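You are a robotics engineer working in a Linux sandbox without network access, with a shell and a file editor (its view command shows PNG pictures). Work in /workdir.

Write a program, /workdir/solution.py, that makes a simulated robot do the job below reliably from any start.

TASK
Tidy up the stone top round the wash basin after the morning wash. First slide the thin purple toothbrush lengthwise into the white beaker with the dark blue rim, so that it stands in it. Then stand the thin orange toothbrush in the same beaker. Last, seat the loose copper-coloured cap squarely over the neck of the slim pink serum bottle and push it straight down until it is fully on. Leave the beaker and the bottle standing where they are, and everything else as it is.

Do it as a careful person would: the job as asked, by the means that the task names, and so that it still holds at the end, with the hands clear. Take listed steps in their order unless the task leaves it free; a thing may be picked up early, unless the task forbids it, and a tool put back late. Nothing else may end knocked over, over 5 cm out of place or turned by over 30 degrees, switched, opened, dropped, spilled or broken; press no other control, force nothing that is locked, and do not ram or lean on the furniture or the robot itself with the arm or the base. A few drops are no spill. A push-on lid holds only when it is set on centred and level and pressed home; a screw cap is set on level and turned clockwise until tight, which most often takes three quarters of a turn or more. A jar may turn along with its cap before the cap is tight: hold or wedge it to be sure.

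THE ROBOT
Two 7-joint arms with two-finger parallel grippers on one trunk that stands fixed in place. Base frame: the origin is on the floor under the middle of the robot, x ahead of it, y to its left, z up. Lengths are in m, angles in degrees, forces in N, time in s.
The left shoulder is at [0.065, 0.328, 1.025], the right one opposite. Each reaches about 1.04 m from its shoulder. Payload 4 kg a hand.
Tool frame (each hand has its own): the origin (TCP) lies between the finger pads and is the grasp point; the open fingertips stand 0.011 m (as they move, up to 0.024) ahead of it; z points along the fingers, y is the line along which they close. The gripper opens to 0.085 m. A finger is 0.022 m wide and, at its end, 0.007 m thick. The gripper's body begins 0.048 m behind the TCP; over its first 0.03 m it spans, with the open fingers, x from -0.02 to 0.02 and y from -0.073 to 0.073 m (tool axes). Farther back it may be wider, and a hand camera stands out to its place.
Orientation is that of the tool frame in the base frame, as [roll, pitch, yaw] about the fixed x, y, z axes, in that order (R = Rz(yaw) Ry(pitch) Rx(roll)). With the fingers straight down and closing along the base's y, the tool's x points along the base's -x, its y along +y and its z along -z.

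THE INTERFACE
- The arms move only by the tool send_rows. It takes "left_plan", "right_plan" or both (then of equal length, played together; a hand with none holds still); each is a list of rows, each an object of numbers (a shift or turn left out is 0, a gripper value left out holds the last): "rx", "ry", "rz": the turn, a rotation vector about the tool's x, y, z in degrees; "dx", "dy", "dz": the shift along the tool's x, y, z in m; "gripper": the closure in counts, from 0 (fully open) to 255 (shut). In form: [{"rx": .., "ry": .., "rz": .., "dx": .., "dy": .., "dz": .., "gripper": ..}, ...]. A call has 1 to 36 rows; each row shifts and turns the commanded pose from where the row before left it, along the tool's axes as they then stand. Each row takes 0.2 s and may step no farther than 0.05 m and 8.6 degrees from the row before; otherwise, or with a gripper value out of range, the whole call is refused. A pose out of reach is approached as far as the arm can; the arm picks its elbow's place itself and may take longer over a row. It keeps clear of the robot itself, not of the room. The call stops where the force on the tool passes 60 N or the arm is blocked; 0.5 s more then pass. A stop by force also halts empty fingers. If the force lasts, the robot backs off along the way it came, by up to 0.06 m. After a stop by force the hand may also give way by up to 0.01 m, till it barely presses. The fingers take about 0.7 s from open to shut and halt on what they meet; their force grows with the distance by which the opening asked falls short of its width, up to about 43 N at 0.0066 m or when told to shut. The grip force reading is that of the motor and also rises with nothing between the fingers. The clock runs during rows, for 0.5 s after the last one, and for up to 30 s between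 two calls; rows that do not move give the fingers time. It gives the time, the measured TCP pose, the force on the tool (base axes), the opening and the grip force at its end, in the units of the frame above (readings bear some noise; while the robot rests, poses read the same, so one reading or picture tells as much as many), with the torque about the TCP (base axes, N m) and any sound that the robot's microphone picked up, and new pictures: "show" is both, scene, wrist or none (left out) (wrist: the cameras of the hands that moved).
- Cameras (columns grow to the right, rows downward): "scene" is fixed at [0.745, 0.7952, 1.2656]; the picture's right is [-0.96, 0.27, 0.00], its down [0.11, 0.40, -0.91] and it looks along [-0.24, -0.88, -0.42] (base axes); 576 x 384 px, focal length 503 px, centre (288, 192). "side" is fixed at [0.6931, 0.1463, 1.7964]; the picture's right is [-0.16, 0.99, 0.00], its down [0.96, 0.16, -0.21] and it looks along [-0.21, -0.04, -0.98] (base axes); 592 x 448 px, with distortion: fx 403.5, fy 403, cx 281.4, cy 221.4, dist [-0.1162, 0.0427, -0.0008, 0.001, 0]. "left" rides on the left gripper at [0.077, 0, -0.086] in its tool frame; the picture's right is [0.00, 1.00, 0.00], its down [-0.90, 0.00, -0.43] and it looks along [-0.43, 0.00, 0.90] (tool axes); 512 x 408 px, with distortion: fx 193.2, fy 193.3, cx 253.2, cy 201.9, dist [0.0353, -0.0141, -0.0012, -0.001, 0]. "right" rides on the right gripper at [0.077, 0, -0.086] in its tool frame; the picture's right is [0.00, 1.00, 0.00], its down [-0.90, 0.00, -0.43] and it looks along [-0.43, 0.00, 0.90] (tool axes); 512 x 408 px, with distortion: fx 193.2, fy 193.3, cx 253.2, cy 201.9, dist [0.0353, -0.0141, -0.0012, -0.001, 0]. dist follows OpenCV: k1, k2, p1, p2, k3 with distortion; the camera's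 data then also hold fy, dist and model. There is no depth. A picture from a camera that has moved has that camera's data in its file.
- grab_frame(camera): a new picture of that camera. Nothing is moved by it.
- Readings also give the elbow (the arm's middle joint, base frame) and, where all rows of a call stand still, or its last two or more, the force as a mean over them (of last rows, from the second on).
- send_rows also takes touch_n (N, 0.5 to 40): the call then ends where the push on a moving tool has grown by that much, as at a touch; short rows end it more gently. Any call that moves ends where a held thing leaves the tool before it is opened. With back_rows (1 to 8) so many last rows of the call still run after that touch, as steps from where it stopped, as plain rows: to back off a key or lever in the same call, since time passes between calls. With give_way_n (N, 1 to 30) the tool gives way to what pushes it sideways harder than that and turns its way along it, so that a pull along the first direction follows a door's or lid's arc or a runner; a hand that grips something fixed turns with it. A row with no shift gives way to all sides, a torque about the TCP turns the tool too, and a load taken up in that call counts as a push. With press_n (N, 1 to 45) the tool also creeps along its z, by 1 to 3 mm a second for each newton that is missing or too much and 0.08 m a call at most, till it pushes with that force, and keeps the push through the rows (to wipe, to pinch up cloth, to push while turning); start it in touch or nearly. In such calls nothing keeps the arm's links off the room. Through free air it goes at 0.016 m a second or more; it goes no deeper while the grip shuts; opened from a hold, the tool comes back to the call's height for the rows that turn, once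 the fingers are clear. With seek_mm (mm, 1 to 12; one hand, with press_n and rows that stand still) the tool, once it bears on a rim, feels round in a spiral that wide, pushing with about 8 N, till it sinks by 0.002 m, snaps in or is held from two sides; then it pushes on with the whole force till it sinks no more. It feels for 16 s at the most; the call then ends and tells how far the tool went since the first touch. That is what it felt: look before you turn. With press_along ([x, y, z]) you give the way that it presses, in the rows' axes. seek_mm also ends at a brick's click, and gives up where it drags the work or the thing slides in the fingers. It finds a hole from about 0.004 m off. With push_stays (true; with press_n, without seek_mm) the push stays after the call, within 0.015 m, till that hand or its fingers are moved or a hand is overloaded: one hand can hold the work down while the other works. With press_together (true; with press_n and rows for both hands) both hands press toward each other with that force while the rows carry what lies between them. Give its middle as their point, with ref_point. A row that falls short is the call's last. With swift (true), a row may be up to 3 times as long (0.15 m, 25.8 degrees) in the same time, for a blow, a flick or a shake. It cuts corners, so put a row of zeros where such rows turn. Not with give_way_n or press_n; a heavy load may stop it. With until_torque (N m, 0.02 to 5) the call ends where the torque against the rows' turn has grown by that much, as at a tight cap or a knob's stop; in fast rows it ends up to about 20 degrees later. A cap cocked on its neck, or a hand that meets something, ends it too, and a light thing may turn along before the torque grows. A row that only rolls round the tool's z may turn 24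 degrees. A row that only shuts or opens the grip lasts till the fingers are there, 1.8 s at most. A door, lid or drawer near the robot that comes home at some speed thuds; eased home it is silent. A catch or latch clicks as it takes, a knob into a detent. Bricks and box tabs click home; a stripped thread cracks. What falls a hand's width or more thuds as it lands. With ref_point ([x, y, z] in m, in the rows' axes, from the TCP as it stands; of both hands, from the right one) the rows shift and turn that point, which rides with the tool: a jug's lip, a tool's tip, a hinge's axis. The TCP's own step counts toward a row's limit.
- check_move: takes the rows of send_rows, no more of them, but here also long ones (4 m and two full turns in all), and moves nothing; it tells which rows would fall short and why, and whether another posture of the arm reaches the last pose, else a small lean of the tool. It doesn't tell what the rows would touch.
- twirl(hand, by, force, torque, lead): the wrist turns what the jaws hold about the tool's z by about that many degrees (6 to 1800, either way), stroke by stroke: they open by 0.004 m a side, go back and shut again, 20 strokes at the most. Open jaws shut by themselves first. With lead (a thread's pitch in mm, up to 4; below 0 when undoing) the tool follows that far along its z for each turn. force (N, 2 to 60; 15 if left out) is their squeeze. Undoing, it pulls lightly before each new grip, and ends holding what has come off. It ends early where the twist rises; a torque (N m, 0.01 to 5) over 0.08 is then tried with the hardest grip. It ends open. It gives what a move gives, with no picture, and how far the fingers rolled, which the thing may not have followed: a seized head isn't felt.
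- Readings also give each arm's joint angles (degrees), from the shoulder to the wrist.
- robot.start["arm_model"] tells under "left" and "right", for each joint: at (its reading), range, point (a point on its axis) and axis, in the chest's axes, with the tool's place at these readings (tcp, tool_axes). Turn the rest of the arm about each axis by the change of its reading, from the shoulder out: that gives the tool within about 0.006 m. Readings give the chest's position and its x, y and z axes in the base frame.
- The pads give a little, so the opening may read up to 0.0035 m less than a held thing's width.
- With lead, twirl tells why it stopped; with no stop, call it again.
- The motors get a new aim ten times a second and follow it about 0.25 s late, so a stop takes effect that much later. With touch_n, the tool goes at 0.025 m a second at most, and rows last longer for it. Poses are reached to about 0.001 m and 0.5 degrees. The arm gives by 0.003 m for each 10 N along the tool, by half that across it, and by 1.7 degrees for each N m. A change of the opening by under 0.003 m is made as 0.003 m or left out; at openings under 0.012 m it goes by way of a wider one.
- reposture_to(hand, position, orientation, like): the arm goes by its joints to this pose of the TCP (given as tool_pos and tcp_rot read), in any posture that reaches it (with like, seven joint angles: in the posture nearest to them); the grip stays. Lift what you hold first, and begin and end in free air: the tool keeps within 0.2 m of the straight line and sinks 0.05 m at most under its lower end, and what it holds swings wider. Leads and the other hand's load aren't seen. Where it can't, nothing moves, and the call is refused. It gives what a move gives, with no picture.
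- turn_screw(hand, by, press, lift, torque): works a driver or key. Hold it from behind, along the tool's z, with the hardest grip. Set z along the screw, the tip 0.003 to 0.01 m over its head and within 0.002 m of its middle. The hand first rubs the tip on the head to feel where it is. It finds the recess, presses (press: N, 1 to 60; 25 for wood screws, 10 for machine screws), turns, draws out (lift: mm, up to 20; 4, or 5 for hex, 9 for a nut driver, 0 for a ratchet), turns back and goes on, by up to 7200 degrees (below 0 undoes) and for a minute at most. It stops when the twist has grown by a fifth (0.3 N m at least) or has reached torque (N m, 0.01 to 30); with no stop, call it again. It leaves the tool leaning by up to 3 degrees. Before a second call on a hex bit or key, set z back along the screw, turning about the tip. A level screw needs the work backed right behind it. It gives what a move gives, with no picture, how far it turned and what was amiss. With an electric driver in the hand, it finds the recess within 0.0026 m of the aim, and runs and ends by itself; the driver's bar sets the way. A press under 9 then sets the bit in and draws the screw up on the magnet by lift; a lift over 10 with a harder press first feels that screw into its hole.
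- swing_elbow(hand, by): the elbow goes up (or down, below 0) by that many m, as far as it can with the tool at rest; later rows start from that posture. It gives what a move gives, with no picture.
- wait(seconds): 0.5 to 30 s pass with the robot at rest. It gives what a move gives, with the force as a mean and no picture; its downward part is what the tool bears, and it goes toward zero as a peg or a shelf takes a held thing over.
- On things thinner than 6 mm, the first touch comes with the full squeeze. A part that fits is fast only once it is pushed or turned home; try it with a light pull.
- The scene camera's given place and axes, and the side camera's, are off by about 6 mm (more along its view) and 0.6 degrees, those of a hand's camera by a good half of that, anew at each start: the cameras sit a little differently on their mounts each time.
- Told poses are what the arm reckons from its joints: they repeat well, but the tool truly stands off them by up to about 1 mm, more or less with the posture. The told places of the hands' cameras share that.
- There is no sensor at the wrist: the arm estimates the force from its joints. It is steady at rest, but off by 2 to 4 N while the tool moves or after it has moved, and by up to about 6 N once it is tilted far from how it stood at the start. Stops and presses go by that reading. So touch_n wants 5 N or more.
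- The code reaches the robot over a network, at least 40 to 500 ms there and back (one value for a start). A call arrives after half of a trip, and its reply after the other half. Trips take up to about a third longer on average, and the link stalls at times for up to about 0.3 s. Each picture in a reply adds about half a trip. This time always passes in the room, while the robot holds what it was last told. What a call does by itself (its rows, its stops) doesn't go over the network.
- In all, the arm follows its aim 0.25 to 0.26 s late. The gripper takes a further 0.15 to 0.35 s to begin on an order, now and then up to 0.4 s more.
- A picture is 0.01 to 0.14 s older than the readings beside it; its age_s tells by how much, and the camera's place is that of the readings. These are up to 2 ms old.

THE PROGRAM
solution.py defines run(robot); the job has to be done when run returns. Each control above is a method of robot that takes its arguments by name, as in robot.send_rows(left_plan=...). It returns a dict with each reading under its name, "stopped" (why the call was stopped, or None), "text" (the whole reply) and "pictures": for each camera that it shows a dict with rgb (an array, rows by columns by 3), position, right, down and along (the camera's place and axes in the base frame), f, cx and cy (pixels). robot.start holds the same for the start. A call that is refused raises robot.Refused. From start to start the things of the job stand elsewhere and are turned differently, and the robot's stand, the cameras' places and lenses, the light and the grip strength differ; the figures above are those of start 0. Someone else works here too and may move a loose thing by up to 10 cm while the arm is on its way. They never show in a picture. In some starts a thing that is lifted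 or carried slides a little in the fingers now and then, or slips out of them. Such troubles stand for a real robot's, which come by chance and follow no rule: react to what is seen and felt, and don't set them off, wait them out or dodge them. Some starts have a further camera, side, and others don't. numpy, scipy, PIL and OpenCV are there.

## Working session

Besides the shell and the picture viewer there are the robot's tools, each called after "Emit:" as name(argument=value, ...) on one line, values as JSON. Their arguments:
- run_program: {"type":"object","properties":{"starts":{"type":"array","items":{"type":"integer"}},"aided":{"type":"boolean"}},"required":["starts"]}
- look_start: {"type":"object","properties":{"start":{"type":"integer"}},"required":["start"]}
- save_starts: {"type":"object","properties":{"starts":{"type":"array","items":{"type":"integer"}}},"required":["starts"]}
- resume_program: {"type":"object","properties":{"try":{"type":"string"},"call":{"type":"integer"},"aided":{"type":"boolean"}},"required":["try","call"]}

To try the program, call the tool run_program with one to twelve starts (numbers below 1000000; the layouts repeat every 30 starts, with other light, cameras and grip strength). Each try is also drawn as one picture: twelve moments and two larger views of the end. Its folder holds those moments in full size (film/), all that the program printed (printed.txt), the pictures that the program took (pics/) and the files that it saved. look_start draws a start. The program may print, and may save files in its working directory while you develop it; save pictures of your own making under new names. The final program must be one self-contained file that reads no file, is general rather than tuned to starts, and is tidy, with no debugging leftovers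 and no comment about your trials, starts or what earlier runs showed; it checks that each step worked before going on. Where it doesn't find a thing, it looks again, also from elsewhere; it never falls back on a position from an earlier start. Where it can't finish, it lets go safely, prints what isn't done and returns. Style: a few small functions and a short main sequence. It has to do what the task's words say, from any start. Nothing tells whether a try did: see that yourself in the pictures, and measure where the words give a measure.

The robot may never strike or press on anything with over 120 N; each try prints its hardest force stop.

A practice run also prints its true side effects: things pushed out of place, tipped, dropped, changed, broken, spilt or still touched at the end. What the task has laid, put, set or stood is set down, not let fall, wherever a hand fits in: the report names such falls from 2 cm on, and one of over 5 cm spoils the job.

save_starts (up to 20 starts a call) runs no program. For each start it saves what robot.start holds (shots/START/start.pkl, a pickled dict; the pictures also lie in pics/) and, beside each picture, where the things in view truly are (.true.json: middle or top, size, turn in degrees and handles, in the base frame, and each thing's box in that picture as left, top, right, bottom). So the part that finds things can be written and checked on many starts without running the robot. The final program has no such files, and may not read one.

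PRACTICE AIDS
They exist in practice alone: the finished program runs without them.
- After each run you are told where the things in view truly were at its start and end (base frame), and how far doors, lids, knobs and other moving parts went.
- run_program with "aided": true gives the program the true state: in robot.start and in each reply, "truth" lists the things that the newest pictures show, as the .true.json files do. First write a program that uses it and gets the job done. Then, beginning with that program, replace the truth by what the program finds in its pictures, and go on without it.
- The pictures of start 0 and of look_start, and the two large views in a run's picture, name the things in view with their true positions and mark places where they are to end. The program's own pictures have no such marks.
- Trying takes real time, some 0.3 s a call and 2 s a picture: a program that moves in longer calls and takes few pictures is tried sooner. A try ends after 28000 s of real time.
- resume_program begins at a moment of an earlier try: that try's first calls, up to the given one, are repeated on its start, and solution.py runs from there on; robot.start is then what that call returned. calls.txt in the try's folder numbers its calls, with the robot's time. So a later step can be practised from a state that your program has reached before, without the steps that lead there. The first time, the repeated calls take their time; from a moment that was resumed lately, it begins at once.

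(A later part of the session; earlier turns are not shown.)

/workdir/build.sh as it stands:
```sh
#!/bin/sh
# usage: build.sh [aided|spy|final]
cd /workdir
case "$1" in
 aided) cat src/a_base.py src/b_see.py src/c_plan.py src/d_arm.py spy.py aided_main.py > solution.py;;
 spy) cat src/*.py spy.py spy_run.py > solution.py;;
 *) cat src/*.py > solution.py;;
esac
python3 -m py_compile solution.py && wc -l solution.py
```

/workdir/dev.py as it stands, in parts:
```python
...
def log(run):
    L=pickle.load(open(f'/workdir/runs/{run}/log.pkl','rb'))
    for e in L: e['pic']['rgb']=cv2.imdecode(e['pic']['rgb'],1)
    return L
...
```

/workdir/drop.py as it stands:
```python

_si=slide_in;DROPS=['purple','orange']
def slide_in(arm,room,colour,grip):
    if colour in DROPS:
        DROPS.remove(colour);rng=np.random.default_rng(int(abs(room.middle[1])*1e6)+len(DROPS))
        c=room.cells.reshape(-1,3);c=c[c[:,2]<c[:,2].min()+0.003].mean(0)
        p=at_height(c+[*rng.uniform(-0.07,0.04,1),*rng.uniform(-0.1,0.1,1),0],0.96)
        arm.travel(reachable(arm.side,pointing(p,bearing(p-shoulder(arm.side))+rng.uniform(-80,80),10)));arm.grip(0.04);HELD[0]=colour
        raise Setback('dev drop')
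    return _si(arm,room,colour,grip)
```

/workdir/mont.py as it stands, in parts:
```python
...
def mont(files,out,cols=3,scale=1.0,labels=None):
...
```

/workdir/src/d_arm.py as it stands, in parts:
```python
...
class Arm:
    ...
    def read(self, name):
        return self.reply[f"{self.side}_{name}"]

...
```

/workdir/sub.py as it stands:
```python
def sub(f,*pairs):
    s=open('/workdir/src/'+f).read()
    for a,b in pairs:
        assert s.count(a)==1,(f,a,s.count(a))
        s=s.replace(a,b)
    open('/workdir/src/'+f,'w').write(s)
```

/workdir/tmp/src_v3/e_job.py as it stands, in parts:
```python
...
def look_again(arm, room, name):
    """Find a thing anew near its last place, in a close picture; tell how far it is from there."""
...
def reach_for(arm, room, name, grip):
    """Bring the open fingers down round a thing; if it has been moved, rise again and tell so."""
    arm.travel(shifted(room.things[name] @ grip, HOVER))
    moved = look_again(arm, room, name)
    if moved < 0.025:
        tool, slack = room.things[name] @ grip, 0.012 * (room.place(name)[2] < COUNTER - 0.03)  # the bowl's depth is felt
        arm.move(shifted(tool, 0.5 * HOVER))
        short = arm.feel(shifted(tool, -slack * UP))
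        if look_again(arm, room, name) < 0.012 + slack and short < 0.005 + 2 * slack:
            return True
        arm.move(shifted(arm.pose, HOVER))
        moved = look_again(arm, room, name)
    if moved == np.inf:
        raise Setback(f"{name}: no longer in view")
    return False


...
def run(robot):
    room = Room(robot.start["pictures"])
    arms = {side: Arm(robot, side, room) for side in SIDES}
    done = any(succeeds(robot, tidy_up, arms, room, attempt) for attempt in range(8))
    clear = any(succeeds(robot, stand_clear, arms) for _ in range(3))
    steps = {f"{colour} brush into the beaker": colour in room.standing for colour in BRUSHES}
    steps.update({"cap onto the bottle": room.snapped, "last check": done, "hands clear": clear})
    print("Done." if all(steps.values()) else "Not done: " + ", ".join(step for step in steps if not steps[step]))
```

```bash
cd /workdir; ./rep.sh runs/016*; cat runs/016_start7/printed.txt | head -30; grep -n "" runs/016_start7/trace.txt | sed -n 1,140p | cut -c1-200
```

```text
016_start2 pl pl ol ol cl0 | J3 52 | cost 1.4 | minq bea0.64 bot0.88 cap0.53 pur0.26 ora0.52 | turn -5.75 -1.5 -5.25 0.5 | mv 1 6
       #25 54.9 send_ l [0.6311, 0.419, 0.9592] F[0.0, -0.5, 0.7] op0.04 q[-16, 39, -3, 66, -7, 73, 84]  thud
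     SETBACK stand_brush dev drop
       #97 215.8 send_ l [0.6793, 0.4337, 0.9599] F[-1.4, 0.7, 0.5] op0.04 q[-7, 43, -4, 58, 12, 73, -62]  thud
     SETBACK stand_brush dev drop
016_start24 pr pr or or cr0 | J3 45 | cost 1.5 | minq bea0.65 bot0.94 cap0.63 pur0.91 ora0.72 | turn -2.75 -5.25 0.75 | mv 2 4
       #18 43.4 send_ r [0.4829, -0.7384, 0.9604] F[-1.0, 0.7, 1.5] op0.0391 q[-49, 40, 0, 64, -9, 73, 82]  thud
     SETBACK stand_brush dev drop
       #79 173.2 send_ r [0.47, -0.7381, 0.9592] F[-0.5, 0.2, 0.4] op0.0391 q[-59, 36, -21, 74, 8, 62, 25]  thud
     SETBACK stand_brush dev drop
     SIGHT err [-0.1 -0.5] tilt 0 0 calls 14
016_start7 pl prR pl or | J3 76 | cost 3.3 | minq bea0.74 bot0.57 cap0.58 pur0.64 ora0.20 | turn -7.25 3.0 | mv 1
     SETBACK stand_brush dev drop
     SETBACK pick_up purple: the hand does not get down to it
     SETBACK pick_up purple: the hand does not get down to it
     SETBACK pick_up purple: the hand does not get down to it
     SETBACK pick_up purple: the hand does not get down to it
     SETBACK pick_up orange: no longer in view
     SETBACK pick_up it slipped out of the fingers
       #396 909.6 send_ r [0.7139, -0.2647, 0.9595] F[-3.7, -0.8, 2.9] op0.0392 q[-3, 47, -17, 53, 9, 71, 22]  thud
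     SETBACK stand_brush dev drop
Setback: dev drop
Setback: purple: the hand does not get down to it
Setback: purple: the hand does not get down to it
Setback: purple: the hand does not get down to it
Setback: purple: the hand does not get down to it
Setback: orange: no longer in view
Setback: it slipped out of the fingers
Setback: dev drop
Not done: orange brush into the beaker, cap onto the bottle, last check
1:  #1 7.4 send_ l [0.2829, 0.2729, 1.1289] F[-0.8, -0.4, -1.3] op0.0851 q[-28, -13, -30, 100, -6, 91, 12]  
2:  #2 8.5 swing l [0.283, 0.2729, 1.1288] F[-0.6, -0.3, -1.4] op0.0851 q[-28, -13, -30, 100, -6, 91, 12]  
3:  #3 9.9 send_ r [0.3735, -0.3356, 1.1343] F[-0.8, -0.9, -0.5] op0.0851 q[105, -28, 69, 92, 27, 98, 145]  
4:  #4 18.3 repos r [0.4921, -0.2701, 1.1339] F[-3.5, -1.8, 2.1] op0.0851 q[8, 17, 1, 70, 0, 93, 0]  
5:  #5 20.9 send_ r [0.4921, -0.27, 1.1344] F[-1.3, -0.4, 1.5] op0.0851 q[17, -4, -3, 104, 23, 51, -44]  
6:  #7 23.9 send_ r [0.5254, -0.1236, 1.1333] F[-2.4, -2.8, 1.4] op0.0851 q[29, 10, -13, 89, 34, 63, -66]  
7:  #9 26.9 send_ r [0.5608, 0.0218, 1.1343] F[-0.8, -1.3, 1.4] op0.0851 q[42, 28, -13, 63, 39, 76, -72]  
8:LOCATE beaker 3 True q 0.89 [0.86  0.203 0.804] [2.2 2.3]
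9:LOCATE bottle 3 True q 0.7 [0.864 0.045 0.804] [0.9 1.4]
10:LOCATE cap 3 True q 0.61 [0.667 0.202 0.804] [1.3 2.2]
11:LOCATE purple 3 True q 1.52 [ 0.574 -0.049  0.81 ] [ 2.8  2.9 -2.5]
12:LOCATE orange 3 True q 1.43 [ 0.519 -0.344  0.81 ] [ 1.5  3.7 -2.5]
13:COST 0.6 left
14:  #11 36.3 send_ r [0.2881, -0.3127, 1.1305] F[-0.6, -2.4, 0.5] op0.0851 q[9, -11, 3, 101, 0, 90, -1]  
15:  #12 38.0 send_ l [0.2829, 0.2726, 1.1289] F[-0.2, -0.7, -1.7] op0.0376 q[-28, -13, -30, 100, -6, 91, 12]  
16:  #13 43.4 send_ l [0.5632, -0.0929, 0.8978] F[-0.3, -0.2, -3.4] op0.0376 q[26, 62, -47, 42, 41, 86, 46]  
17:  #14 45.7 swing l [0.5627, -0.0925, 0.8979] F[-0.4, 0.5, -1.6] op0.0376 q[36, 56, -11, 44, 9, 80, 59]  
18:LOCATE purple 1 True q 1.58 [ 0.571 -0.052  0.81 ] [-0.2 -0.1 -2.5]
19:  #16 47.9 send_ l [0.561, -0.0943, 0.8637] F[-0.5, -0.5, -0.8] op0.0376 q[36, 57, -11, 47, 10, 75, 58]  
20:  #17 50.5 send_ l [0.561, -0.0954, 0.8286] F[-0.4, 0.5, -0.4] op0.0376 q[36, 59, -11, 49, 10, 71, 58]  
21:LOCATE purple 1 True q 1.51 [ 0.571 -0.05   0.81 ] [-0.   1.8 -2.5]
22:  #19 52.8 send_ l [0.561, -0.0957, 0.8288] F[-0.2, 0.5, -0.3] op0.0101 q[36, 59, -11, 49, 10, 71, 58]  
23:CHANGE purple [-0.001  0.     0.07 ] yaw -104.0 -103.0 tilt 0 t 52.8 54.6 pick_up:purple
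24:  #20 54.6 send_ l [0.5608, -0.0953, 0.8987] F[0.3, -0.5, -1.7] op0.0101 q[36, 56, -11, 44, 9, 80, 58]  
25:PICKED purple left None
26:  #21 60.9 send_ l [0.7431, -0.2783, 0.9602] F[-1.4, -1.0, -1.3] op0.0101 q[50, 66, 21, 28, -6, 41, -83]  
27:  #22 62.3 send_ l [0.7427, -0.2784, 0.9597] F[-1.4, -0.8, -2.2] op0.0392 q[50, 66, 21, 28, -6, 41, -84]  
28:SETBACK stand_brush dev drop
29:  #23 69.5 send_ l [0.284, 0.2727, 1.1306] F[0.7, -0.5, -1.1] op0.0392 q[33, -12, 14, 101, 3, 90, -4]  
30:  #24 73.0 send_ r [0.5237, -0.2629, 1.1339] F[-2.4, -0.3, 0.9] op0.0851 q[20, 11, -11, 88, 37, 75, -84]  
31:  #26 77.0 send_ r [0.5832, -0.0306, 1.1336] F[-3.3, -2.6, 1.2] op0.0851 q[16, 19, -27, 80, 29, 53, -36]  
32:  #27 78.1 swing r [0.5832, -0.0307, 1.1338] F[-3.2, -2.6, 1.1] op0.0851 q[16, 18, -27, 80, 29, 53, -36]  
33:  #29 82.1 send_ r [0.5152, -0.2917, 1.1347] F[-3.9, 1.2, 2.5] op0.0851 q[0, -1, -15, 101, 21, 50, -39]  
34:  #31 85.3 send_ r [0.5537, -0.1463, 1.1328] F[-2.5, -2.7, 2.8] op0.0851 q[17, 13, -23, 86, 37, 63, -65]  
35:  #33 88.3 send_ r [0.5909, -0.0019, 1.1336] F[-3.0, -1.7, 2.4] op0.0851 q[33, 31, -23, 61, 45, 78, -72]  
36:LOCATE beaker 5 True q 0.87 [0.858 0.204 0.804] [0.4 2.5]
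37:LOCATE bottle 5 True q 0.6 [0.864 0.046 0.804] [1.2 2.4]
38:LOCATE cap 5 True q 0.6 [0.668 0.202 0.804] [1.7 2.2]
39:  #35 99.4 send_ r [0.2895, -0.3128, 1.1302] F[-2.3, -0.5, 0.1] op0.0851 q[-8, -11, -9, 101, -1, 90, 4]  
40:  #36 104.6 send_ l [0.7546, 0.1435, 1.0491] F[-1.5, 1.1, -2.1] op0.0392 q[24, 41, 19, 51, -12, 63, 0]  
41:LOCATE beaker 1 True q 0.86 [0.859 0.202 0.804] [1.1 1.2]
42:STANDING orange False -79.0 [0.804, 0.82]
43:STANDING purple False 6.0 [0.658, 0.696]
44:LOCATE purple 5 True q 0.67 [ 0.783 -0.147  0.689] [ 3.8  4.3 11.5]
45:LOCATE orange 5 True q 1.44 [ 0.52  -0.346  0.81 ] [ 2.5  1.7 -2.5]
46:COST 2.8 right
47:  #38 112.4 send_ l [0.2818, 0.2701, 1.1303] F[1.2, -0.4, -1.8] op0.0392 q[36, -12, 16, 101, 3, 90, -6]  
48:  #39 114.1 send_ r [0.2896, -0.3128, 1.1302] F[-2.1, -1.8, 1.0] op0.0383 q[-8, -11, -9, 101, -1, 90, 4]  
49:  #40 121.1 send_ r [0.8184, -0.145, 0.782] F[-2.1, -2.2, 2.7] op0.0383 q[12, 65, -7, 48, 13, 45, -16]  
50:LOCATE purple 1 True q 0.97 [ 0.786 -0.152  0.688] [ 7.3 -1.5 10.9]
51:  #42 123.3 send_ r [0.8213, -0.1482, 0.7497] F[-2.1, -1.2, 1.7] op0.0383 q[12, 67, -6, 53, 15, 36, -16]  
52:  #43 126.6 send_ r [0.8213, -0.1484, 0.7023] F[-1.3, -1.8, 0.8] op0.0383 q[11, 71, -7, 53, 17, 32, -18]  
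53:LOCATE purple 1 True q 0.77 [ 0.798 -0.151  0.714] [19.1 -0.3 36.7]
54:  #45 129.0 send_ r [0.8214, -0.1487, 0.7723] F[-1.1, -1.3, 2.6] op0.0383 q[11, 65, -8, 53, 16, 38, -16]  
55:LOCATE purple 1 True q 0.96 [ 0.786 -0.153  0.688] [ 7.3 -1.6 10.9]
56:COST 2.8 right
57:  #47 131.3 send_ r [0.8214, -0.1486, 0.7722] F[-1.4, -1.5, 2.5] op0.0383 q[11, 65, -8, 53, 16, 38, -16]  
58:  #48 134.2 send_ r [0.822, -0.1484, 0.7853] F[-1.3, -1.6, 0.2] op0.0383 q[11, 64, -7, 53, 15, 39, -16]  
59:LOCATE purple 1 True q 0.97 [ 0.786 -0.153  0.688] [ 7.3 -1.6 10.9]
60:  #50 136.4 send_ r [0.8215, -0.1489, 0.7491] F[-0.7, -2.2, 0.9] op0.0383 q[12, 67, -6, 53, 15, 37, -17]  
61:  #51 139.6 send_ r [0.8207, -0.1483, 0.7027] F[-4.1, -2.0, 2.4] op0.0383 q[12, 71, -5, 52, 15, 33, -18]  
62:LOCATE purple 1 True q 0.86 [ 0.798 -0.153  0.714] [19.1 -1.6 37. ]
63:  #53 142.1 send_ r [0.8209, -0.1491, 0.7737] F[-1.2, -1.2, 1.9] op0.0383 q[11, 65, -7, 53, 14, 39, -16]  
64:LOCATE purple 1 True q 0.99 [ 0.783 -0.153  0.687] [ 3.8 -2.4  9.6]
65:COST 2.8 right
66:  #55 144.4 send_ r [0.8208, -0.1489, 0.7733] F[-1.4, -1.3, 2.1] op0.0383 q[11, 65, -7, 53, 14, 39, -16]  
67:  #56 147.2 send_ r [0.8188, -0.1488, 0.7817] F[-1.7, -1.3, 2.4] op0.0383 q[11, 65, -9, 49, 15, 45, -15]  
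68:LOCATE purple 1 True q 0.96 [ 0.786 -0.153  0.688] [ 7.3 -1.6 10.9]
69:  #58 149.4 send_ r [0.8215, -0.1484, 0.7501] F[-3.6, -1.2, 2.5] op0.0383 q[11, 67, -7, 53, 16, 36, -17]  
70:  #59 152.7 send_ r [0.8223, -0.1483, 0.7027] F[-2.3, -1.8, 2.1] op0.0383 q[12, 71, -6, 52, 16, 32, -18]  
71:LOCATE purple 1 True q 0.86 [ 0.798 -0.152  0.716] [18.9 -0.7 38.6]
72:  #61 155.1 send_ r [0.8221, -0.1486, 0.7728] F[-2.7, -2.1, 3.6] op0.0383 q[11, 65, -7, 53, 15, 38, -16]  
73:LOCATE purple 1 True q 1.03 [ 0.78  -0.154  0.686] [ 1.1 -2.5  9. ]
74:COST 2.9 right
75:  #63 157.4 send_ r [0.822, -0.1486, 0.7725] F[-2.6, -2.1, 3.4] op0.0383 q[11, 65, -7, 53, 15, 38, -16]  
76:  #64 160.5 send_ r [0.8179, -0.1495, 0.7802] F[-1.7, -2.5, 3.0] op0.0383 q[11, 67, -8, 45, 13, 49, -14]  
77:LOCATE purple 1 True q 0.97 [ 0.781 -0.154  0.686] [ 2.1 -2.5  9.2]
78:  #66 162.7 send_ r [0.8179, -0.1494, 0.7456] F[-3.0, -2.0, 1.9] op0.0383 q[11, 69, -9, 47, 16, 44, -15]  
79:  #67 166.0 send_ r [0.8179, -0.1491, 0.6978] F[-0.6, -0.3, 2.6] op0.0383 q[11, 73, -8, 46, 16, 40, -16]  
80:LOCATE purple 1 True q 0.84 [ 0.799 -0.152  0.706] [19.9 -0.8 29.1]
81:  #69 168.4 send_ r [0.8185, -0.15, 0.7688] F[-0.9, -3.5, 1.8] op0.0383 q[11, 67, -9, 47, 15, 46, -15]  
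82:LOCATE purple 1 True q 0.9 [ 0.768 -0.156  0.686] [-11.2  -4.5   8.7]
83:COST 1.8 right
84:  #71 170.7 send_ r [0.8183, -0.15, 0.7684] F[-0.8, -3.6, 1.7] op0.0383 q[11, 67, -9, 47, 15, 46, -15]  
85:  #72 174.3 send_ r [0.721, -0.161, 0.7795] F[-1.0, -2.3, 2.2] op0.0383 q[10, 58, -9, 64, 13, 47, -16]  
86:LOCATE purple 1 True q 1.0 [ 0.779 -0.153  0.686] [ 0.2 -2.5  8.9]
87:COST 3.0 right
88:  #74 176.8 send_ r [0.7211, -0.1609, 0.7797] F[-0.9, -2.2, 2.5] op0.0383 q[10, 58, -9, 64, 13, 47, -16]  
89:  #75 180.2 send_ r [0.8159, -0.1491, 0.7794] F[-2.5, -1.0, 0.2] op0.0383 q[11, 67, -9, 44, 14, 50, -14]  
90:LOCATE purple 1 True q 1.0 [ 0.779 -0.153  0.686] [ 0.2 -2.5  8.9]
91:  #77 182.4 send_ r [0.8168, -0.1491, 0.7442] F[-0.5, -1.2, 3.1] op0.0383 q[11, 70, -8, 45, 14, 46, -14]  
92:  #78 185.7 send_ r [0.8164, -0.1493, 0.6973] F[-3.2, 0.4, 1.6] op0.0383 q[11, 74, -8, 44, 14, 43, -15]  
93:LOCATE purple 1 True q 0.86 [ 0.798 -0.152  0.702] [19.4 -1.5 25.3]
94:  #80 188.1 send_ r [0.8163, -0.1491, 0.7681] F[-1.0, -0.5, 3.0] op0.0383 q[11, 68, -8, 44, 13, 49, -14]  
95:LOCATE purple 1 True q 1.0 [ 0.779 -0.153  0.686] [ 0.2 -2.5  8.9]
96:SETBACK pick_up purple: the hand does not get down to it
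97:  #82 194.2 send_ r [0.5442, -0.2605, 1.1337] F[-2.8, -0.7, 1.1] op0.0383 q[39, 12, 15, 86, 30, 70, -77]  
98:  #84 198.2 send_ r [0.6043, -0.0273, 1.1336] F[-2.4, -1.1, 1.7] op0.0383 q[32, 19, -2, 76, 14, 51, -25]  
99:  #86 202.2 send_ r [0.5371, -0.2906, 1.1342] F[-2.7, -2.3, 3.2] op0.0383 q[23, 0, 8, 99, 20, 50, -37]  
100:  #88 205.4 send_ r [0.5742, -0.1441, 1.1333] F[-1.9, -1.0, 0.7] op0.0383 q[35, 13, 1, 84, 29, 59, -58]  
101:  #90 208.4 send_ r [0.6093, 0.0022, 1.1335] F[-3.2, -0.1, 1.5] op0.0383 q[45, 31, 0, 58, 30, 73, -62]  
102:LOCATE beaker 5 True q 0.83 [0.86  0.203 0.804] [2.1 2.1]
103:LOCATE bottle 5 True q 0.69 [0.863 0.044 0.804] [0.5 0.1]
104:LOCATE cap 5 True q 0.62 [0.668 0.202 0.804] [1.9 2.2]
105:  #92 221.3 send_ r [0.2896, -0.3098, 1.1303] F[-2.7, -0.1, 2.9] op0.0383 q[19, -12, 10, 101, 2, 90, -2]  
106:  #93 226.5 send_ l [0.7557, 0.1429, 1.0497] F[-2.0, 0.8, -2.8] op0.0392 q[24, 41, 19, 51, -13, 63, 0]  
107:LOCATE beaker 1 True q 0.87 [0.859 0.202 0.804] [1.1 0.8]
108:STANDING orange False -79.0 [0.804, 0.82]
109:STANDING purple False 6.0 [0.658, 0.696]
110:LOCATE purple 5 True q 0.67 [ 0.779 -0.147  0.689] [ 0.3  4.2 11.6]
111:LOCATE orange 5 True q 1.43 [ 0.52  -0.345  0.81 ] [ 2.3  2.7 -2.5]
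112:COST 3.2 right
113:  #95 234.4 send_ l [0.2814, 0.2688, 1.1305] F[0.1, 0.2, -0.7] op0.0392 q[38, -12, 17, 101, 3, 90, -6]  
114:  #96 235.5 send_ r [0.2897, -0.3097, 1.1305] F[-2.4, -0.9, 1.7] op0.0383 q[19, -12, 10, 101, 2, 90, -3]  
115:  #97 242.5 send_ r [0.8169, -0.1448, 0.7801] F[-0.3, -2.2, 1.0] op0.0383 q[18, 68, 10, 42, -8, 52, -6]  
116:LOCATE purple 1 True q 0.96 [ 0.787 -0.153  0.689] [ 8.2 -1.5 11.9]
117:  #99 244.8 send_ r [0.8226, -0.148, 0.7521] F[-1.9, -0.6, 1.3] op0.0383 q[18, 66, 9, 54, -8, 35, -4]  
118:  #100 248.2 send_ r [0.8222, -0.1484, 0.7022] F[-2.3, -0.3, 2.7] op0.0383 q[18, 70, 8, 53, -8, 31, -3]  
119:LOCATE purple 1 True q 0.85 [ 0.798 -0.152  0.716] [19.  -0.7 38.9]
120:  #102 250.6 send_ r [0.8215, -0.1488, 0.7723] F[-2.9, -0.7, 3.0] op0.0383 q[18, 64, 9, 54, -7, 37, -3]  
121:LOCATE purple 1 True q 1.02 [ 0.779 -0.153  0.687] [ 0.3 -2.5  9.6]
122:COST 3.1 right
123:  #104 253.2 send_ r [0.8214, -0.1488, 0.7722] F[-2.9, -0.8, 3.3] op0.0383 q[18, 64, 9, 54, -7, 37, -3]  
124:  #105 256.3 send_ r [0.8176, -0.1491, 0.7798] F[-4.5, -0.5, 1.0] op0.0383 q[17, 67, 9, 44, -7, 50, -5]  
125:LOCATE purple 1 True q 1.01 [ 0.779 -0.153  0.687] [ 0.3 -2.5  9.6]
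126:  #107 258.6 send_ r [0.8174, -0.1492, 0.7448] F[-2.0, -2.4, 1.1] op0.0383 q[16, 70, 8, 43, -7, 48, -4]  
127:  #108 261.8 send_ r [0.8172, -0.1493, 0.6983] F[-2.9, -0.8, 2.5] op0.0383 q[17, 74, 8, 43, -7, 44, -5]  
128:LOCATE purple 1 True q 0.85 [ 0.798 -0.152  0.702] [19.3 -1.4 24.7]
129:  #110 264.2 send_ r [0.8168, -0.1491, 0.7677] F[-0.6, -0.2, 2.9] op0.0383 q[17, 68, 8, 43, -6, 50, -5]  
130:LOCATE purple 1 True q 0.95 [ 0.788 -0.153  0.689] [ 9.1 -1.6 12.3]
131:COST 2.8 right
132:  #112 266.6 send_ r [0.8168, -0.1491, 0.7677] F[-0.6, -0.3, 2.7] op0.0383 q[17, 68, 8, 43, -6, 50, -5]  
133:  #113 269.6 send_ r [0.8228, -0.1485, 0.7868] F[-2.2, -0.2, 1.4] op0.0383 q[18, 63, 10, 54, -8, 38, -4]  
134:LOCATE purple 1 True q 0.96 [ 0.781 -0.154  0.687] [ 2.1 -2.5  9.9]
135:  #115 271.9 send_ r [0.8185, -0.1493, 0.7464] F[-2.8, 0.4, 0.0] op0.0383 q[17, 68, 9, 47, -8, 44, -3]  
136:  #116 275.1 send_ r [0.8173, -0.1492, 0.6984] F[-1.3, -1.4, 2.0] op0.0383 q[17, 73, 9, 46, -8, 41, -4]  
137:LOCATE purple 1 True q 0.83 [ 0.799 -0.152  0.704] [19.7 -0.6 27.4]
138:  #118 277.6 send_ r [0.8182, -0.1491, 0.7691] F[-2.1, -2.1, 1.7] op0.0383 q[17, 67, 9, 46, -8, 47, -4]  
139:LOCATE purple 1 True q 0.96 [ 0.787 -0.153  0.689] [ 8.3 -1.6 11.9]
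140:COST 2.8 right
```

```bash
cd /workdir; cat spy.py spy_run.py ev.py dev.py mont.py; ls runs/016_start7
```

```text
import pickle,time
LOG=[];TR={};TAG=['start'];HELD=[None];OUT=[]
def say(*a): OUT.append(' '.join(map(str,a)))
class Spy:
    """development wrapper: logs calls, pictures and truth"""
    def __init__(s,robot): s.r=robot;s.start=robot.start;s.Refused=robot.Refused;s.last=robot.start;s.n=0;s.note(robot.start,'start',{})
    def note(s,r,name,k):
        if 'left_tool_pos' in r: s.last=r
        for t in r.get('truth') or []:
            n={'white beaker':'beaker','serum bottle':'bottle','serum cap':'cap'}.get(t['name'])
            if t['name']=='toothbrush':
                both=[x for x in r['truth'] if x['name']=='toothbrush']
                n=('purple','orange')[both.index(t)] if len(both)==2 else min(('purple','orange'),key=lambda c:np.linalg.norm(np.array(TR[c]['centre'])-t['centre'])-(0.9 if c==HELD[0] and t['centre'][2]>0.83 and np.linalg.norm(np.array(TR[{'purple':'orange','orange':'purple'}[c]]['centre'])-t['centre'])>0.02 else 0) if c in TR else 9)
            if n:
                if n in TR and n!=HELD[0]:
                    d=np.array(t.get('centre',t.get('top')))-TR[n].get('centre',TR[n].get('top'))
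                    if np.linalg.norm(d)>0.003: say('CHANGE',n,np.round(d,3),'yaw',TR[n].get('yaw'),t.get('yaw'),'tilt',t.get('tilt'),'t',TR[n]['t'],s.last['t'],TAG[0])
                TR[n]=dict(t,t=s.last['t'])
        for cam,p in (r.get('pictures') or {}).items():
            q=dict(p);q['rgb']=cv2.imencode('.png',p['rgb'])[1]
            LOG.append(dict(cam=cam,pic=q,tag=TAG[0],truth=dict(TR),t=s.last['t'],read={a:b for a,b in s.last.items() if a.endswith(('_pos','_rot','opening'))}))
        if name not in('start','grab_frame'):
            h=k.get('hand') or ('left' if 'left_plan' in k else 'right')
            say(f"  #{s.n} {r['t']:.1f} {name[:5]} {h[0]} {r[h+'_tool_pos']} F{r[h+'_contact_force']} op{r[h+'_opening']} q{[int(x) for x in r[h+'_joint angles']]}",(r['stopped'] or '').replace('the force on the tool changed by as much as was asked','TOUCH').split('; the commanded')[0][:110],r.get('heard') or '')
    def __getattr__(s,name):
        def f(**k):
            s.n+=1
            try: r=getattr(s.r,name)(**k)
            except s.Refused as e: say('REFUSED',name,str(e)[:400],k if name!='send_rows' else '');raise
            s.note(r,name,k);return r
        return f
def dump():
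    pickle.dump(LOG,open('log.pkl','wb'));open('trace.txt','w').write('\n'.join(OUT)+'\n')

def _wrap(name,show=None):
    f=globals()[name]
    def g(*a,**k):
        old=TAG[0]
        if not show or name in('sight_neck','pick_up'): TAG[0]=name+':'+next((x for x in a if isinstance(x,str)),'')
        try: r=f(*a,**k)
        except Setback as e:
            if not getattr(e,'said',0): say('SETBACK',name,e);e.said=1
            raise
        finally: TAG[0]=old
        if show: show(r,*a)
        return r
    globals()[name]=g
def _tp(n): t=TR[n];return np.array(t.get('centre',t.get('top')))
Q=[0]
def _q(r,*a): Q[0]=round(float(r[1]),2)
_wrap('find_round',_q);_wrap('find_lying',_q)
def _loc(r,name,views,room,places):
    say('LOCATE',name,len(views),r,'q',Q[0],np.round(room.place(name),3) if r else '',np.round((room.place(name)-_tp(name))[:2 if name in ROUND else 3]*1000,1) if r and name in TR else '')
def _pick(r,arms,room,name,*a): HELD[0]=name;say('PICKED',name,r[0].side,'relay' if isinstance(r[2],np.ndarray) else r[2])
for n in('survey','look_again','inspect_beaker','inspect_cap','press_cap','line_up','slide_in','slip_on','push_home','stand_brush','seat_cap','let_go','stand_clear'): _wrap(n)
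_wrap('locate',_loc);_wrap('pick_up',_pick)
_wrap('find_turn',lambda r,c,v,tool,grip:say('TURN',r,'tail-true',np.round((np.array(TR[c]['centre'])-along_brush(tool@np.linalg.inv(turned_grip(grip,r or 0)),[0.09])[0])*1000,1) if c in TR else ''))
_wrap('find_standing',lambda r,c,v,room:say('STANDING',c,r and (np.round(origin(room.things[c])-room.place('beaker'),3),np.round(room.things[c][:3,0],2)),TR.get(c,{}).get('yaw'),TR.get(c,{}).get('foot_top_z')))
_wrap('sight_neck',lambda r,arm,room,tilt:say('SIGHT err',np.round((origin(r)+_tp('cap')-origin(arm.pose)-_tp('bottle'))[:2]*1000,1) if 'cap' in TR else '','tilt',tilt,TR.get('cap',{}).get('tilt')))
def _mv(r,name,views,room):
    (a,qa),(b,qb)=(find_round(name,[v],room.around(name)) for v in views);say('MOVED',r,round(float(qa),2),round(float(qb),2),round(gap(a,b)[0]*1000))
_wrap('has_moved',_mv)
_cheap=cheapest
def cheapest(o):
    o=list(o);b=min(o,key=lambda x:x[0]);say('COST',round(float(b[0]),1),b[1] if isinstance(b[1],str) else '');return _cheap(o)
_run=run
def run(robot):
    try: _run(Spy(robot))
    finally: dump()
import dev,time,sys,glob,os,pickle
from mont import mont
exec(''.join(open(f).read() for f in sorted(glob.glob('/workdir/src/[a-d]*.py'))))
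np.set_printoptions(precision=1,suppress=True,linewidth=200)
def runs(*pats): return [os.path.basename(os.path.dirname(p)) for pat in pats for p in sorted(glob.glob(f'/workdir/runs/{pat}*/log.pkl'))]
RUNS=runs('009','010','011','013','015')
def tpos(e,n):
    t=e['truth'][n];return np.array(t.get('centre',t.get('top')))
def crop(e,P,half,size=200):
    v=View(e['pic']);c=v.project(P);h=half*v.focal[0]/((P-v.eye)@v.axes[2]);k=size/2/h
    M=np.array([[k,0,size/2-k*c[0]],[0,k,size/2-k*c[1]]])
    return v,M,cv2.warpAffine(e['pic']['rgb'][...,::-1].copy(),M,(size,size),flags=cv2.INTER_CUBIC)
def flat(e,P,half,size=200):
    v=View(e['pic']);g=np.linspace(half,-half,size);G=np.stack([*np.meshgrid(g,g,indexing='ij'),np.zeros((size,size))],-1)+P
    uv=np.float32(v.project(G));return cv2.remap(e['pic']['rgb'][...,::-1].copy(),uv[...,0],uv[...,1],cv2.INTER_CUBIC)
def tool(e,c=None):
    c=c or e['cam'];return pose(e['read'][c+'_tool_pos'],'xyz',e['read'][c+'_tcp_rot'])
def views(r,keep):
    L=dev.log(r);off={e['cam']:find_mount(View(e['pic']),tool(e)) for e in L[:4] if e['t']==0 and e['cam'] in SIDES}
    out=[]
    for e in L:
        if keep(e):
            v=View(e['pic']);v.rgb=e['pic']['rgb']
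            if e['cam'] in SIDES: v.eye=apply(tool(e),[off[e['cam']]])[0]
            e['run']=r;out.append((e,v))
    return out
def tbrush(e,c):
    t=e['truth'][c];lo,hi=t['foot_top_z'];p=np.arcsin(np.clip((hi-lo-0.012)/0.177,0,1)) if hi-lo>0.03 else 0
    ax=heading(t['yaw'])*np.cos(p)+UP*np.sin(p);return brush_pose(np.array(t['centre'])-0.09*ax,ax)
def data(keep):
    out=[]
    for e in pickle.load(open('/workdir/tmp/D.pkl','rb')):
        if keep(e): e['pic']['rgb']=cv2.imdecode(e['pic']['rgb'],1);out.append((e,View(e['pic'])))
    return out
def inview(v,P,m=8):
    uv=v.project(P);return bool(((uv>m)&(uv<np.array(v.layers['light'].shape[1::-1])-m)).all())
import pickle,json,glob,numpy as np,cv2
from mont import mont
def load(s): return pickle.load(open(f'/workdir/shots/{s}/start.pkl','rb'))
def project(pic,P):
    d=np.asarray(P,float)-pic['position']
    z=d@pic['along'];z=np.where(z>0.01,z,np.nan)
    x=d@pic['right']/z;y=d@pic['down']/z
    k1,k2,p1,p2,k3=pic.get('dist',np.zeros(5))
    r=x*x+y*y; r=np.where(r<3.2,r,np.nan)
    g=1+k1*r+k2*r*r+k3*r**3
    u=x*g+2*p1*x*y+p2*(r+2*x*x);v=y*g+p1*(r+2*y*y)+2*p2*x*y
    return np.nan_to_num(np.stack([pic['f']*u+pic['cx'],pic.get('fy',pic['f'])*v+pic['cy']],-1),nan=-1e4)
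def ortho(pic,z=0.804,res=0.003,xr=(-0.2,1.4),yr=(-1.1,1.1)):
    X,Y=np.meshgrid(np.arange(xr[1],xr[0],-res),np.arange(yr[1],yr[0],-res),indexing='ij')
    uv=project(pic,np.stack([X,Y,np.full_like(X,z)],-1)).astype(np.float32)
    im=cv2.remap(pic['rgb'][...,::-1].copy(),uv[...,0],uv[...,1],cv2.INTER_LINEAR)
    for x in np.arange(-0.2,1.41,0.2):
        r=int((xr[1]-x)/res);cv2.line(im,(0,r),(9999,r),(0,160,0),1);cv2.putText(im,f'{x:.1f}',(0,r),0,0.4,(0,255,255))
    for y in np.arange(-1,1.1,0.2):
        c=int((yr[1]-y)/res);cv2.line(im,(c,0),(c,9999),(0,160,0),1);cv2.putText(im,f'{y:.1f}',(c,30),0,0.4,(0,255,255))
    return im
def truth(s):
    """true things of a start: purple/orange (tail, dir), beaker, bottle, cap"""
    T={}
    br={}
    for k in (s%30,s%30+30,s%30+60,s%30+90,s):
        for f in glob.glob(f'/workdir/shots/{k}/pics/*.true.json'):
            for t in json.load(open(f))['things']:
                if t['name']=='toothbrush': br[tuple(np.round(t['centre'],1))+(round(t['yaw']/5),)]=t
                if t['name']=='white beaker': T['beaker']=np.array(t['top'])
                if t['name']=='serum bottle': T['bottle']=np.array(t['centre'])
                if t['name']=='serum cap': T['cap']=np.array(t['centre'])
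    pic=load(s%30)['pictures']['side']
    for t in br.values():
        a=np.radians(t['yaw']);u=np.array([np.cos(a),np.sin(a),0]);tail=np.array(t['centre'])-0.09*u;tail[2]=0.8095
        uv=project(pic,tail+np.outer(np.linspace(0.01,0.14,20),u))
        best={}
        hsv=cv2.cvtColor(pic['rgb'],cv2.COLOR_RGB2HSV_FULL).astype(int)
        pm=((hsv[...,0]>175)&(hsv[...,0]<210)&(hsv[...,1]>80)).astype(np.uint8);om=((hsv[...,0]>8)&(hsv[...,0]<28)&(hsv[...,1]>120)).astype(np.uint8)
        sc=[cv2.remap(cv2.dilate(m,np.ones((15,15))),uv[None,:,0].astype('f'),uv[None,:,1].astype('f'),0).sum() for m in (pm,om)]
        T['purple' if sc[0]>sc[1] else 'orange']=(tail,u)
    extra={13:(0.69,0.19),16:(0.69,0.283),22:(0.69,0.16),26:(0.69,0.25)}
    if 'cap' not in T: T['cap_missing']=True
    return T
def log(run):
    L=pickle.load(open(f'/workdir/runs/{run}/log.pkl','rb'))
    for e in L: e['pic']['rgb']=cv2.imdecode(e['pic']['rgb'],1)
    return L
def show(run,tags,cams=('left','right'),cols=3,scale=1,out='tmp/a.png'):
    L=[e for r in run.split() for e in log(r) if e['tag'] in tags.split() and e['cam'] in cams]
    mont([e['pic']['rgb'][...,::-1].copy() for e in L],out,cols,scale,[e['tag'] for e in L])
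import sys,cv2,numpy as np
def mont(files,out,cols=3,scale=1.0,labels=None):
    ims=[cv2.imread(f) if isinstance(f,str) else f for f in files]
    ims=[cv2.resize(i,None,fx=scale,fy=scale,interpolation=cv2.INTER_CUBIC if scale>1 else cv2.INTER_AREA) for i in ims]
    h=max(i.shape[0] for i in ims);w=max(i.shape[1] for i in ims)
    rows=(len(ims)+cols-1)//cols
    M=np.zeros((rows*h,cols*w,3),np.uint8)
    for k,i in enumerate(ims):
        M[k//cols*h:k//cols*h+i.shape[0],k%cols*w:k%cols*w+i.shape[1]]=i
        if labels: cv2.putText(M,str(labels[k]),(k%cols*w+4,k//cols*h+16),0,0.55,(0,255,0),2)
    cv2.imwrite(out,M)
if __name__=='__main__':
    mont(sys.argv[4:],sys.argv[1],int(sys.argv[2]),float(sys.argv[3]),[f[-26:] for f in sys.argv[4:]])
calls.txt
film
film.png
log.pkl
pics
printed.txt
solution.py
trace.txt
```

```bash
cd /workdir; cat > tmp/v1.py <<'E'
exec(open('ev.py').read())
L=dev.log('016_start7')
S=[e for e in L if e['tag'].startswith('look_again:purple') and 112<e['t']<135]
for e in S: print(e['t'],e['truth']['purple'])
S2=[e for e in L if e['tag'].startswith('look_again:orange')]
for e in S2: print(e['t'],e['truth']['orange'],e['read'][e['cam']+'_tool_pos'])
mont([e['pic']['rgb'][...,::-1].copy() for e in S[:3]+S2[:6]],'tmp/a.png',3,0.9,[str(e['t']) for e in S[:3]+S2[:6]])
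E
python3 tmp/v1.py; grep -n "" runs/016_start7/trace.txt | grep -v "  #" | sed -n '/SETBACK pick_up purple/,$p' | tail -75 | cut -c1-160
```

```text
121.1 {'name': 'toothbrush', 'centre': [0.779, -0.151, 0.677], 'size': [0.18, 0.011, 0.016], 'yaw': 6.0, 'tilt': 84, 'foot_top_z': [0.658, 0.696], 't': 121.1}
126.6 {'name': 'toothbrush', 'centre': [0.779, -0.151, 0.677], 'size': [0.18, 0.011, 0.016], 'yaw': 6.0, 'tilt': 84, 'foot_top_z': [0.658, 0.696], 't': 126.6}
129.0 {'name': 'toothbrush', 'centre': [0.779, -0.151, 0.677], 'size': [0.18, 0.011, 0.016], 'yaw': 6.0, 'tilt': 84, 'foot_top_z': [0.658, 0.696], 't': 129.0}
134.2 {'name': 'toothbrush', 'centre': [0.779, -0.151, 0.677], 'size': [0.18, 0.011, 0.016], 'yaw': 6.0, 'tilt': 84, 'foot_top_z': [0.658, 0.696], 't': 134.2}
770.2 {'name': 'toothbrush', 'centre': [0.518, -0.348, 0.812], 'size': [0.18, 0.011, 0.016], 'yaw': -79.0, 'tilt': 0, 'foot_top_z': [0.804, 0.82], 't': 770.2} [0.5269, -0.3879, 0.8987]
775.1 {'name': 'toothbrush', 'centre': [0.575, -0.297, 0.812], 'size': [0.18, 0.011, 0.016], 'yaw': -83.0, 'tilt': 0, 'foot_top_z': [0.804, 0.82], 't': 775.1} [0.5266, -0.3895, 0.8288]
777.5 {'name': 'toothbrush', 'centre': [0.575, -0.297, 0.812], 'size': [0.18, 0.011, 0.016], 'yaw': -83.0, 'tilt': 0, 'foot_top_z': [0.804, 0.82], 't': 777.5} [0.5271, -0.3901, 0.8987]
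831.1 {'name': 'toothbrush', 'centre': [0.575, -0.297, 0.812], 'size': [0.18, 0.011, 0.016], 'yaw': -83.0, 'tilt': 0, 'foot_top_z': [0.804, 0.82], 't': 831.1} [0.5795, -0.3358, 0.8981]
836.0 {'name': 'toothbrush', 'centre': [0.575, -0.297, 0.812], 'size': [0.18, 0.011, 0.016], 'yaw': -83.0, 'tilt': 0, 'foot_top_z': [0.804, 0.82], 't': 836.0} [0.58, -0.3404, 0.829]
893.8 {'name': 'toothbrush', 'centre': [0.577, -0.303, 0.812], 'size': [0.18, 0.011, 0.016], 'yaw': -84.0, 'tilt': 0, 'foot_top_z': [0.804, 0.82], 't': 893.8} [0.5817, -0.341, 0.8995]
898.7 {'name': 'toothbrush', 'centre': [0.577, -0.303, 0.812], 'size': [0.18, 0.011, 0.016], 'yaw': -84.0, 'tilt': 0, 'foot_top_z': [0.804, 0.82], 't': 898.7} [0.5805, -0.3472, 0.8281]
273:LOCATE purple 1 True q 1.01 [ 0.779 -0.153  0.687] [ 0.3 -2.5  9.7]
276:LOCATE purple 1 True q 0.86 [ 0.798 -0.152  0.706] [18.9 -0.7 28.5]
278:LOCATE purple 1 True q 0.98 [ 0.779 -0.153  0.687] [ 0.3 -2.5  9.7]
279:COST 3.0 right
282:LOCATE purple 1 True q 0.94 [ 0.787 -0.153  0.689] [ 8.2 -1.6 12.1]
285:LOCATE purple 1 True q 0.68 [ 0.798 -0.151  0.71 ] [18.9 -0.  32.6]
287:LOCATE purple 1 True q 0.94 [ 0.787 -0.153  0.689] [ 8.2 -1.6 12.1]
288:COST 2.8 right
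291:LOCATE purple 1 True q 0.98 [ 0.781 -0.153  0.687] [ 2.1 -2.4 10. ]
294:LOCATE purple 1 True q 0.86 [ 0.798 -0.152  0.707] [18.9 -0.8 29.9]
296:LOCATE purple 1 True q 0.96 [ 0.787 -0.153  0.689] [ 8.2 -1.6 12.1]
297:COST 2.8 right
300:LOCATE purple 1 True q 0.99 [ 0.779 -0.153  0.687] [ 0.3 -2.5  9.7]
303:LOCATE purple 1 True q 0.87 [ 0.798 -0.152  0.704] [18.9 -0.6 27.1]
305:LOCATE purple 1 True q 0.95 [ 0.787 -0.153  0.689] [ 8.2 -1.6 12.1]
306:COST 2.8 right
309:LOCATE purple 1 True q 0.97 [ 0.783 -0.154  0.687] [ 3.9 -2.5 10.5]
312:LOCATE purple 1 True q 0.86 [ 0.798 -0.152  0.708] [19.2 -0.9 30.8]
314:LOCATE purple 1 True q 0.95 [ 0.787 -0.153  0.689] [ 8.2 -1.6 12.1]
315:SETBACK pick_up purple: the hand does not get down to it
324:LOCATE beaker 5 True q 0.88 [0.861 0.205 0.804] [3. 4.]
325:LOCATE bottle 5 True q 0.58 [0.863 0.046 0.804] [-0.3  2. ]
326:LOCATE cap 5 True q 0.6 [0.667 0.201 0.804] [0.8 1.2]
330:LOCATE beaker 1 True q 0.87 [0.859 0.202 0.804] [1.1 1. ]
331:STANDING orange False -79.0 [0.804, 0.82]
332:STANDING purple False 6.0 [0.658, 0.696]
333:LOCATE purple 5 True q 0.72 [ 0.774 -0.145  0.689] [-4.5  5.8 12.2]
334:LOCATE orange 5 True q 1.44 [ 0.518 -0.344  0.81 ] [ 0.5  3.7 -2.5]
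335:COST 3.3 right
340:LOCATE purple 1 True q 0.99 [ 0.783 -0.153  0.688] [ 3.9 -1.5 10.8]
343:LOCATE purple 1 True q 0.91 [ 0.79  -0.153  0.69 ] [10.5 -1.7 13.5]
346:PICKED purple right relay
352:COST 0.4 left
357:LOCATE purple 1 True q 1.56 [ 0.595 -0.019  0.81 ] [ 2.2 -1.7  0.5]
360:LOCATE purple 1 True q 1.48 [ 0.596 -0.019  0.81 ] [ 3.2 -1.7  0.5]
363:PICKED purple left None
365:LOCATE beaker 1 True q 0.74 [0.859 0.202 0.804] [0.9 1.4]
366:COST 0.2 
370:TURN -7.25 tail-true [0.  3.4 0.3]
371:COST 0.4 
376:TURN 3.0 tail-true [1.4 4.7 0.4]
381:MOVED False 0.85 0.47 1
387:LOCATE beaker 1 True q 0.82 [0.859 0.202 0.804] [0.9 0.6]
388:STANDING purple (array([-0.033,  0.003,  0.009]), array([0.58, 0.  , 0.82])) -2.0 [0.808, 0.962]
389:COST 1.4 right
394:LOCATE orange 1 True q 1.56 [ 0.518 -0.347  0.81 ] [-0.3  0.8 -2.5]
395:CHANGE orange [0.057 0.051 0.   ] yaw -79.0 -83.0 tilt 0 t 770.2 772.5 pick_up:orange
398:LOCATE orange 1 False q 0.2  
400:LOCATE orange 1 False q 0.28  
401:SETBACK pick_up orange: no longer in view
407:LOCATE beaker 5 True q 0.79 [0.861 0.205 0.804] [3.  3.8]
408:LOCATE bottle 5 True q 0.64 [0.861 0.046 0.804] [-2.3  2.4]
409:LOCATE cap 5 True q 0.58 [0.668 0.202 0.804] [2.1 2.2]
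412:LOCATE beaker 1 True q 0.84 [0.859 0.201 0.804] [0.9 0.4]
413:STANDING orange False -83.0 [0.804, 0.82]
414:STANDING purple (array([-0.033,  0.004,  0.009]), array([ 0.58, -0.01,  0.82])) -2.0 [0.808, 0.962]
415:LOCATE orange 5 True q 1.5 [ 0.575 -0.292  0.81 ] [-0.4  4.6 -2.5]
416:COST 1.4 right
421:LOCATE orange 1 True q 1.58 [ 0.575 -0.296  0.81 ] [-0.5  0.6 -2.5]
424:LOCATE orange 1 True q 1.59 [ 0.575 -0.294  0.81 ] [-0.2  2.6 -2.5]
426:CHANGE orange [ 0.002 -0.006  0.   ] yaw -84.0 -84.0 tilt 0 t 838.3 839.7 pick_up:orange
428:SETBACK pick_up it slipped out of the fingers
434:LOCATE beaker 5 True q 0.79 [0.861 0.205 0.804] [3.2 4.1]
435:LOCATE bottle 5 True q 0.63 [0.86  0.047 0.804] [-2.5  3.1]
436:LOCATE cap 5 True q 0.58 [0.668 0.202 0.804] [1.7 1.6]
439:LOCATE beaker 1 True q 0.81 [0.859 0.201 0.804] [0.7 0.4]
440:STANDING orange False -84.0 [0.804, 0.82]
441:STANDING purple (array([-0.033,  0.004,  0.009]), array([ 0.58, -0.01,  0.82])) -2.0 [0.808, 0.962]
442:LOCATE orange 5 True q 1.51 [ 0.576 -0.297  0.81 ] [-1.4  5.6 -2.5]
443:COST 1.4 right
448:LOCATE orange 1 True q 1.58 [ 0.576 -0.303  0.81 ] [-0.7 -0.4 -2.5]
451:LOCATE orange 1 True q 1.59 [ 0.576 -0.3    0.81 ] [-0.7  2.6 -2.5]
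453:CHANGE orange [0.   0.   0.07] yaw -84.0 -84.0 tilt 0 t 900.9 902.7 pick_up:orange
455:PICKED orange right None
458:SETBACK stand_brush dev drop
```

View /workdir/tmp/a.png

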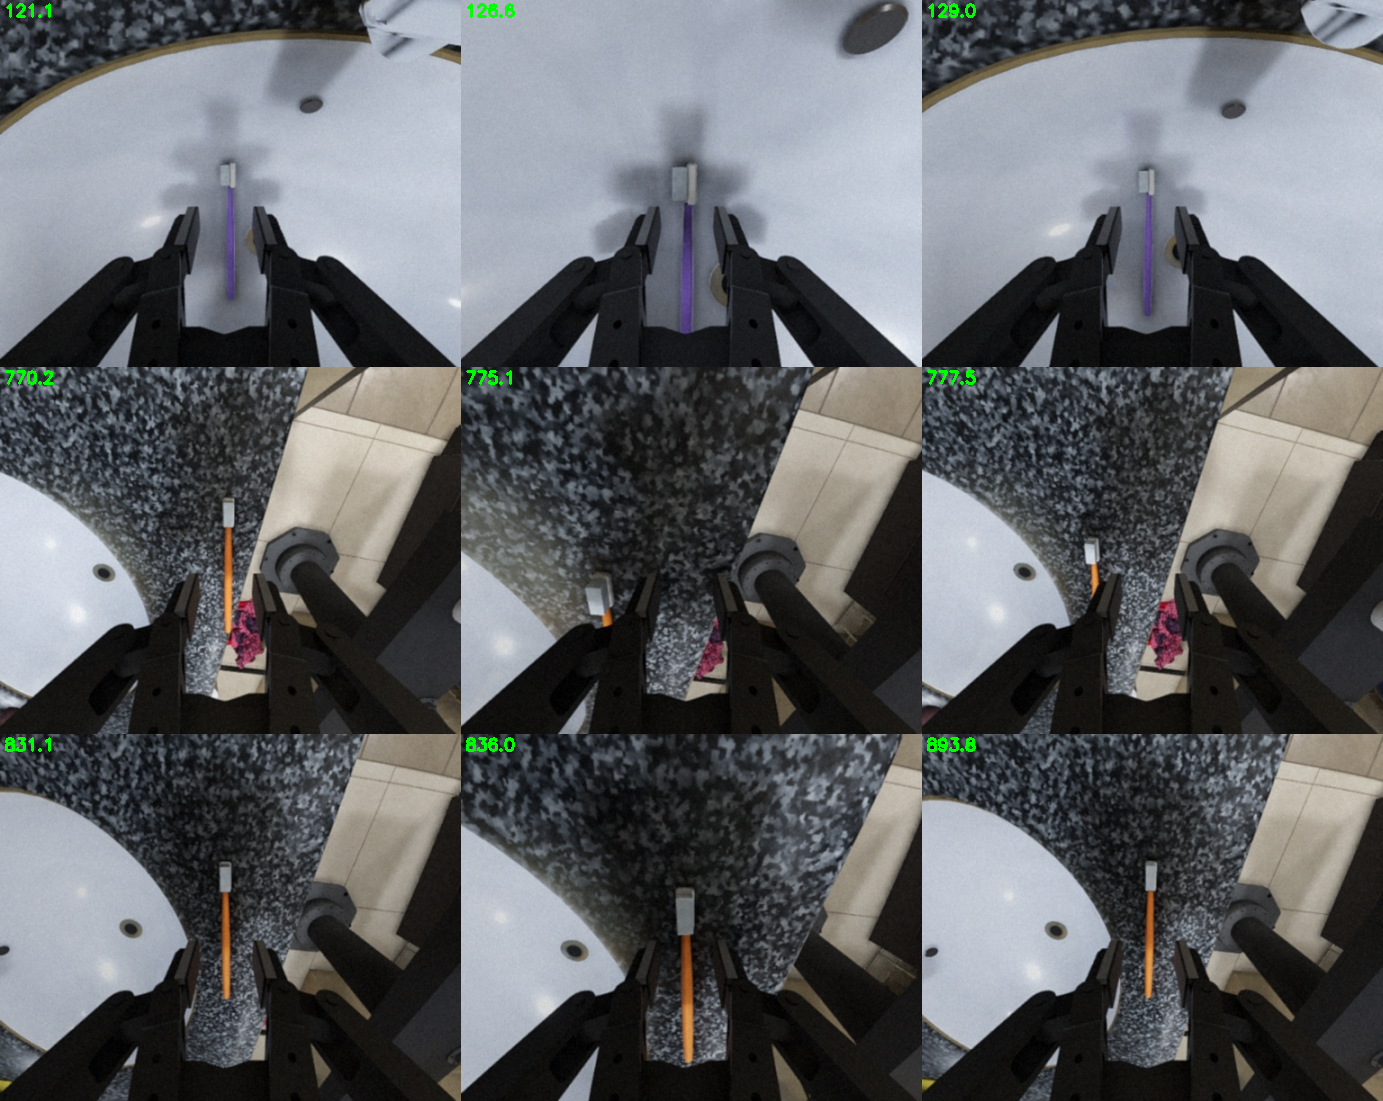

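```bash
cd /workdir; python3 - <<'E'
from sub import sub
sub('e_job.py',("if look_again(arm, room, name) < 0.012 + slack and short","if look_again(arm, room, name) < 0.012 + 4 * slack and short"),
("for attempt in range(8))","for attempt in range(10))"))
E
./build.sh spy; cat drop.py >> solution.py
```

```text
1117 solution.py
```

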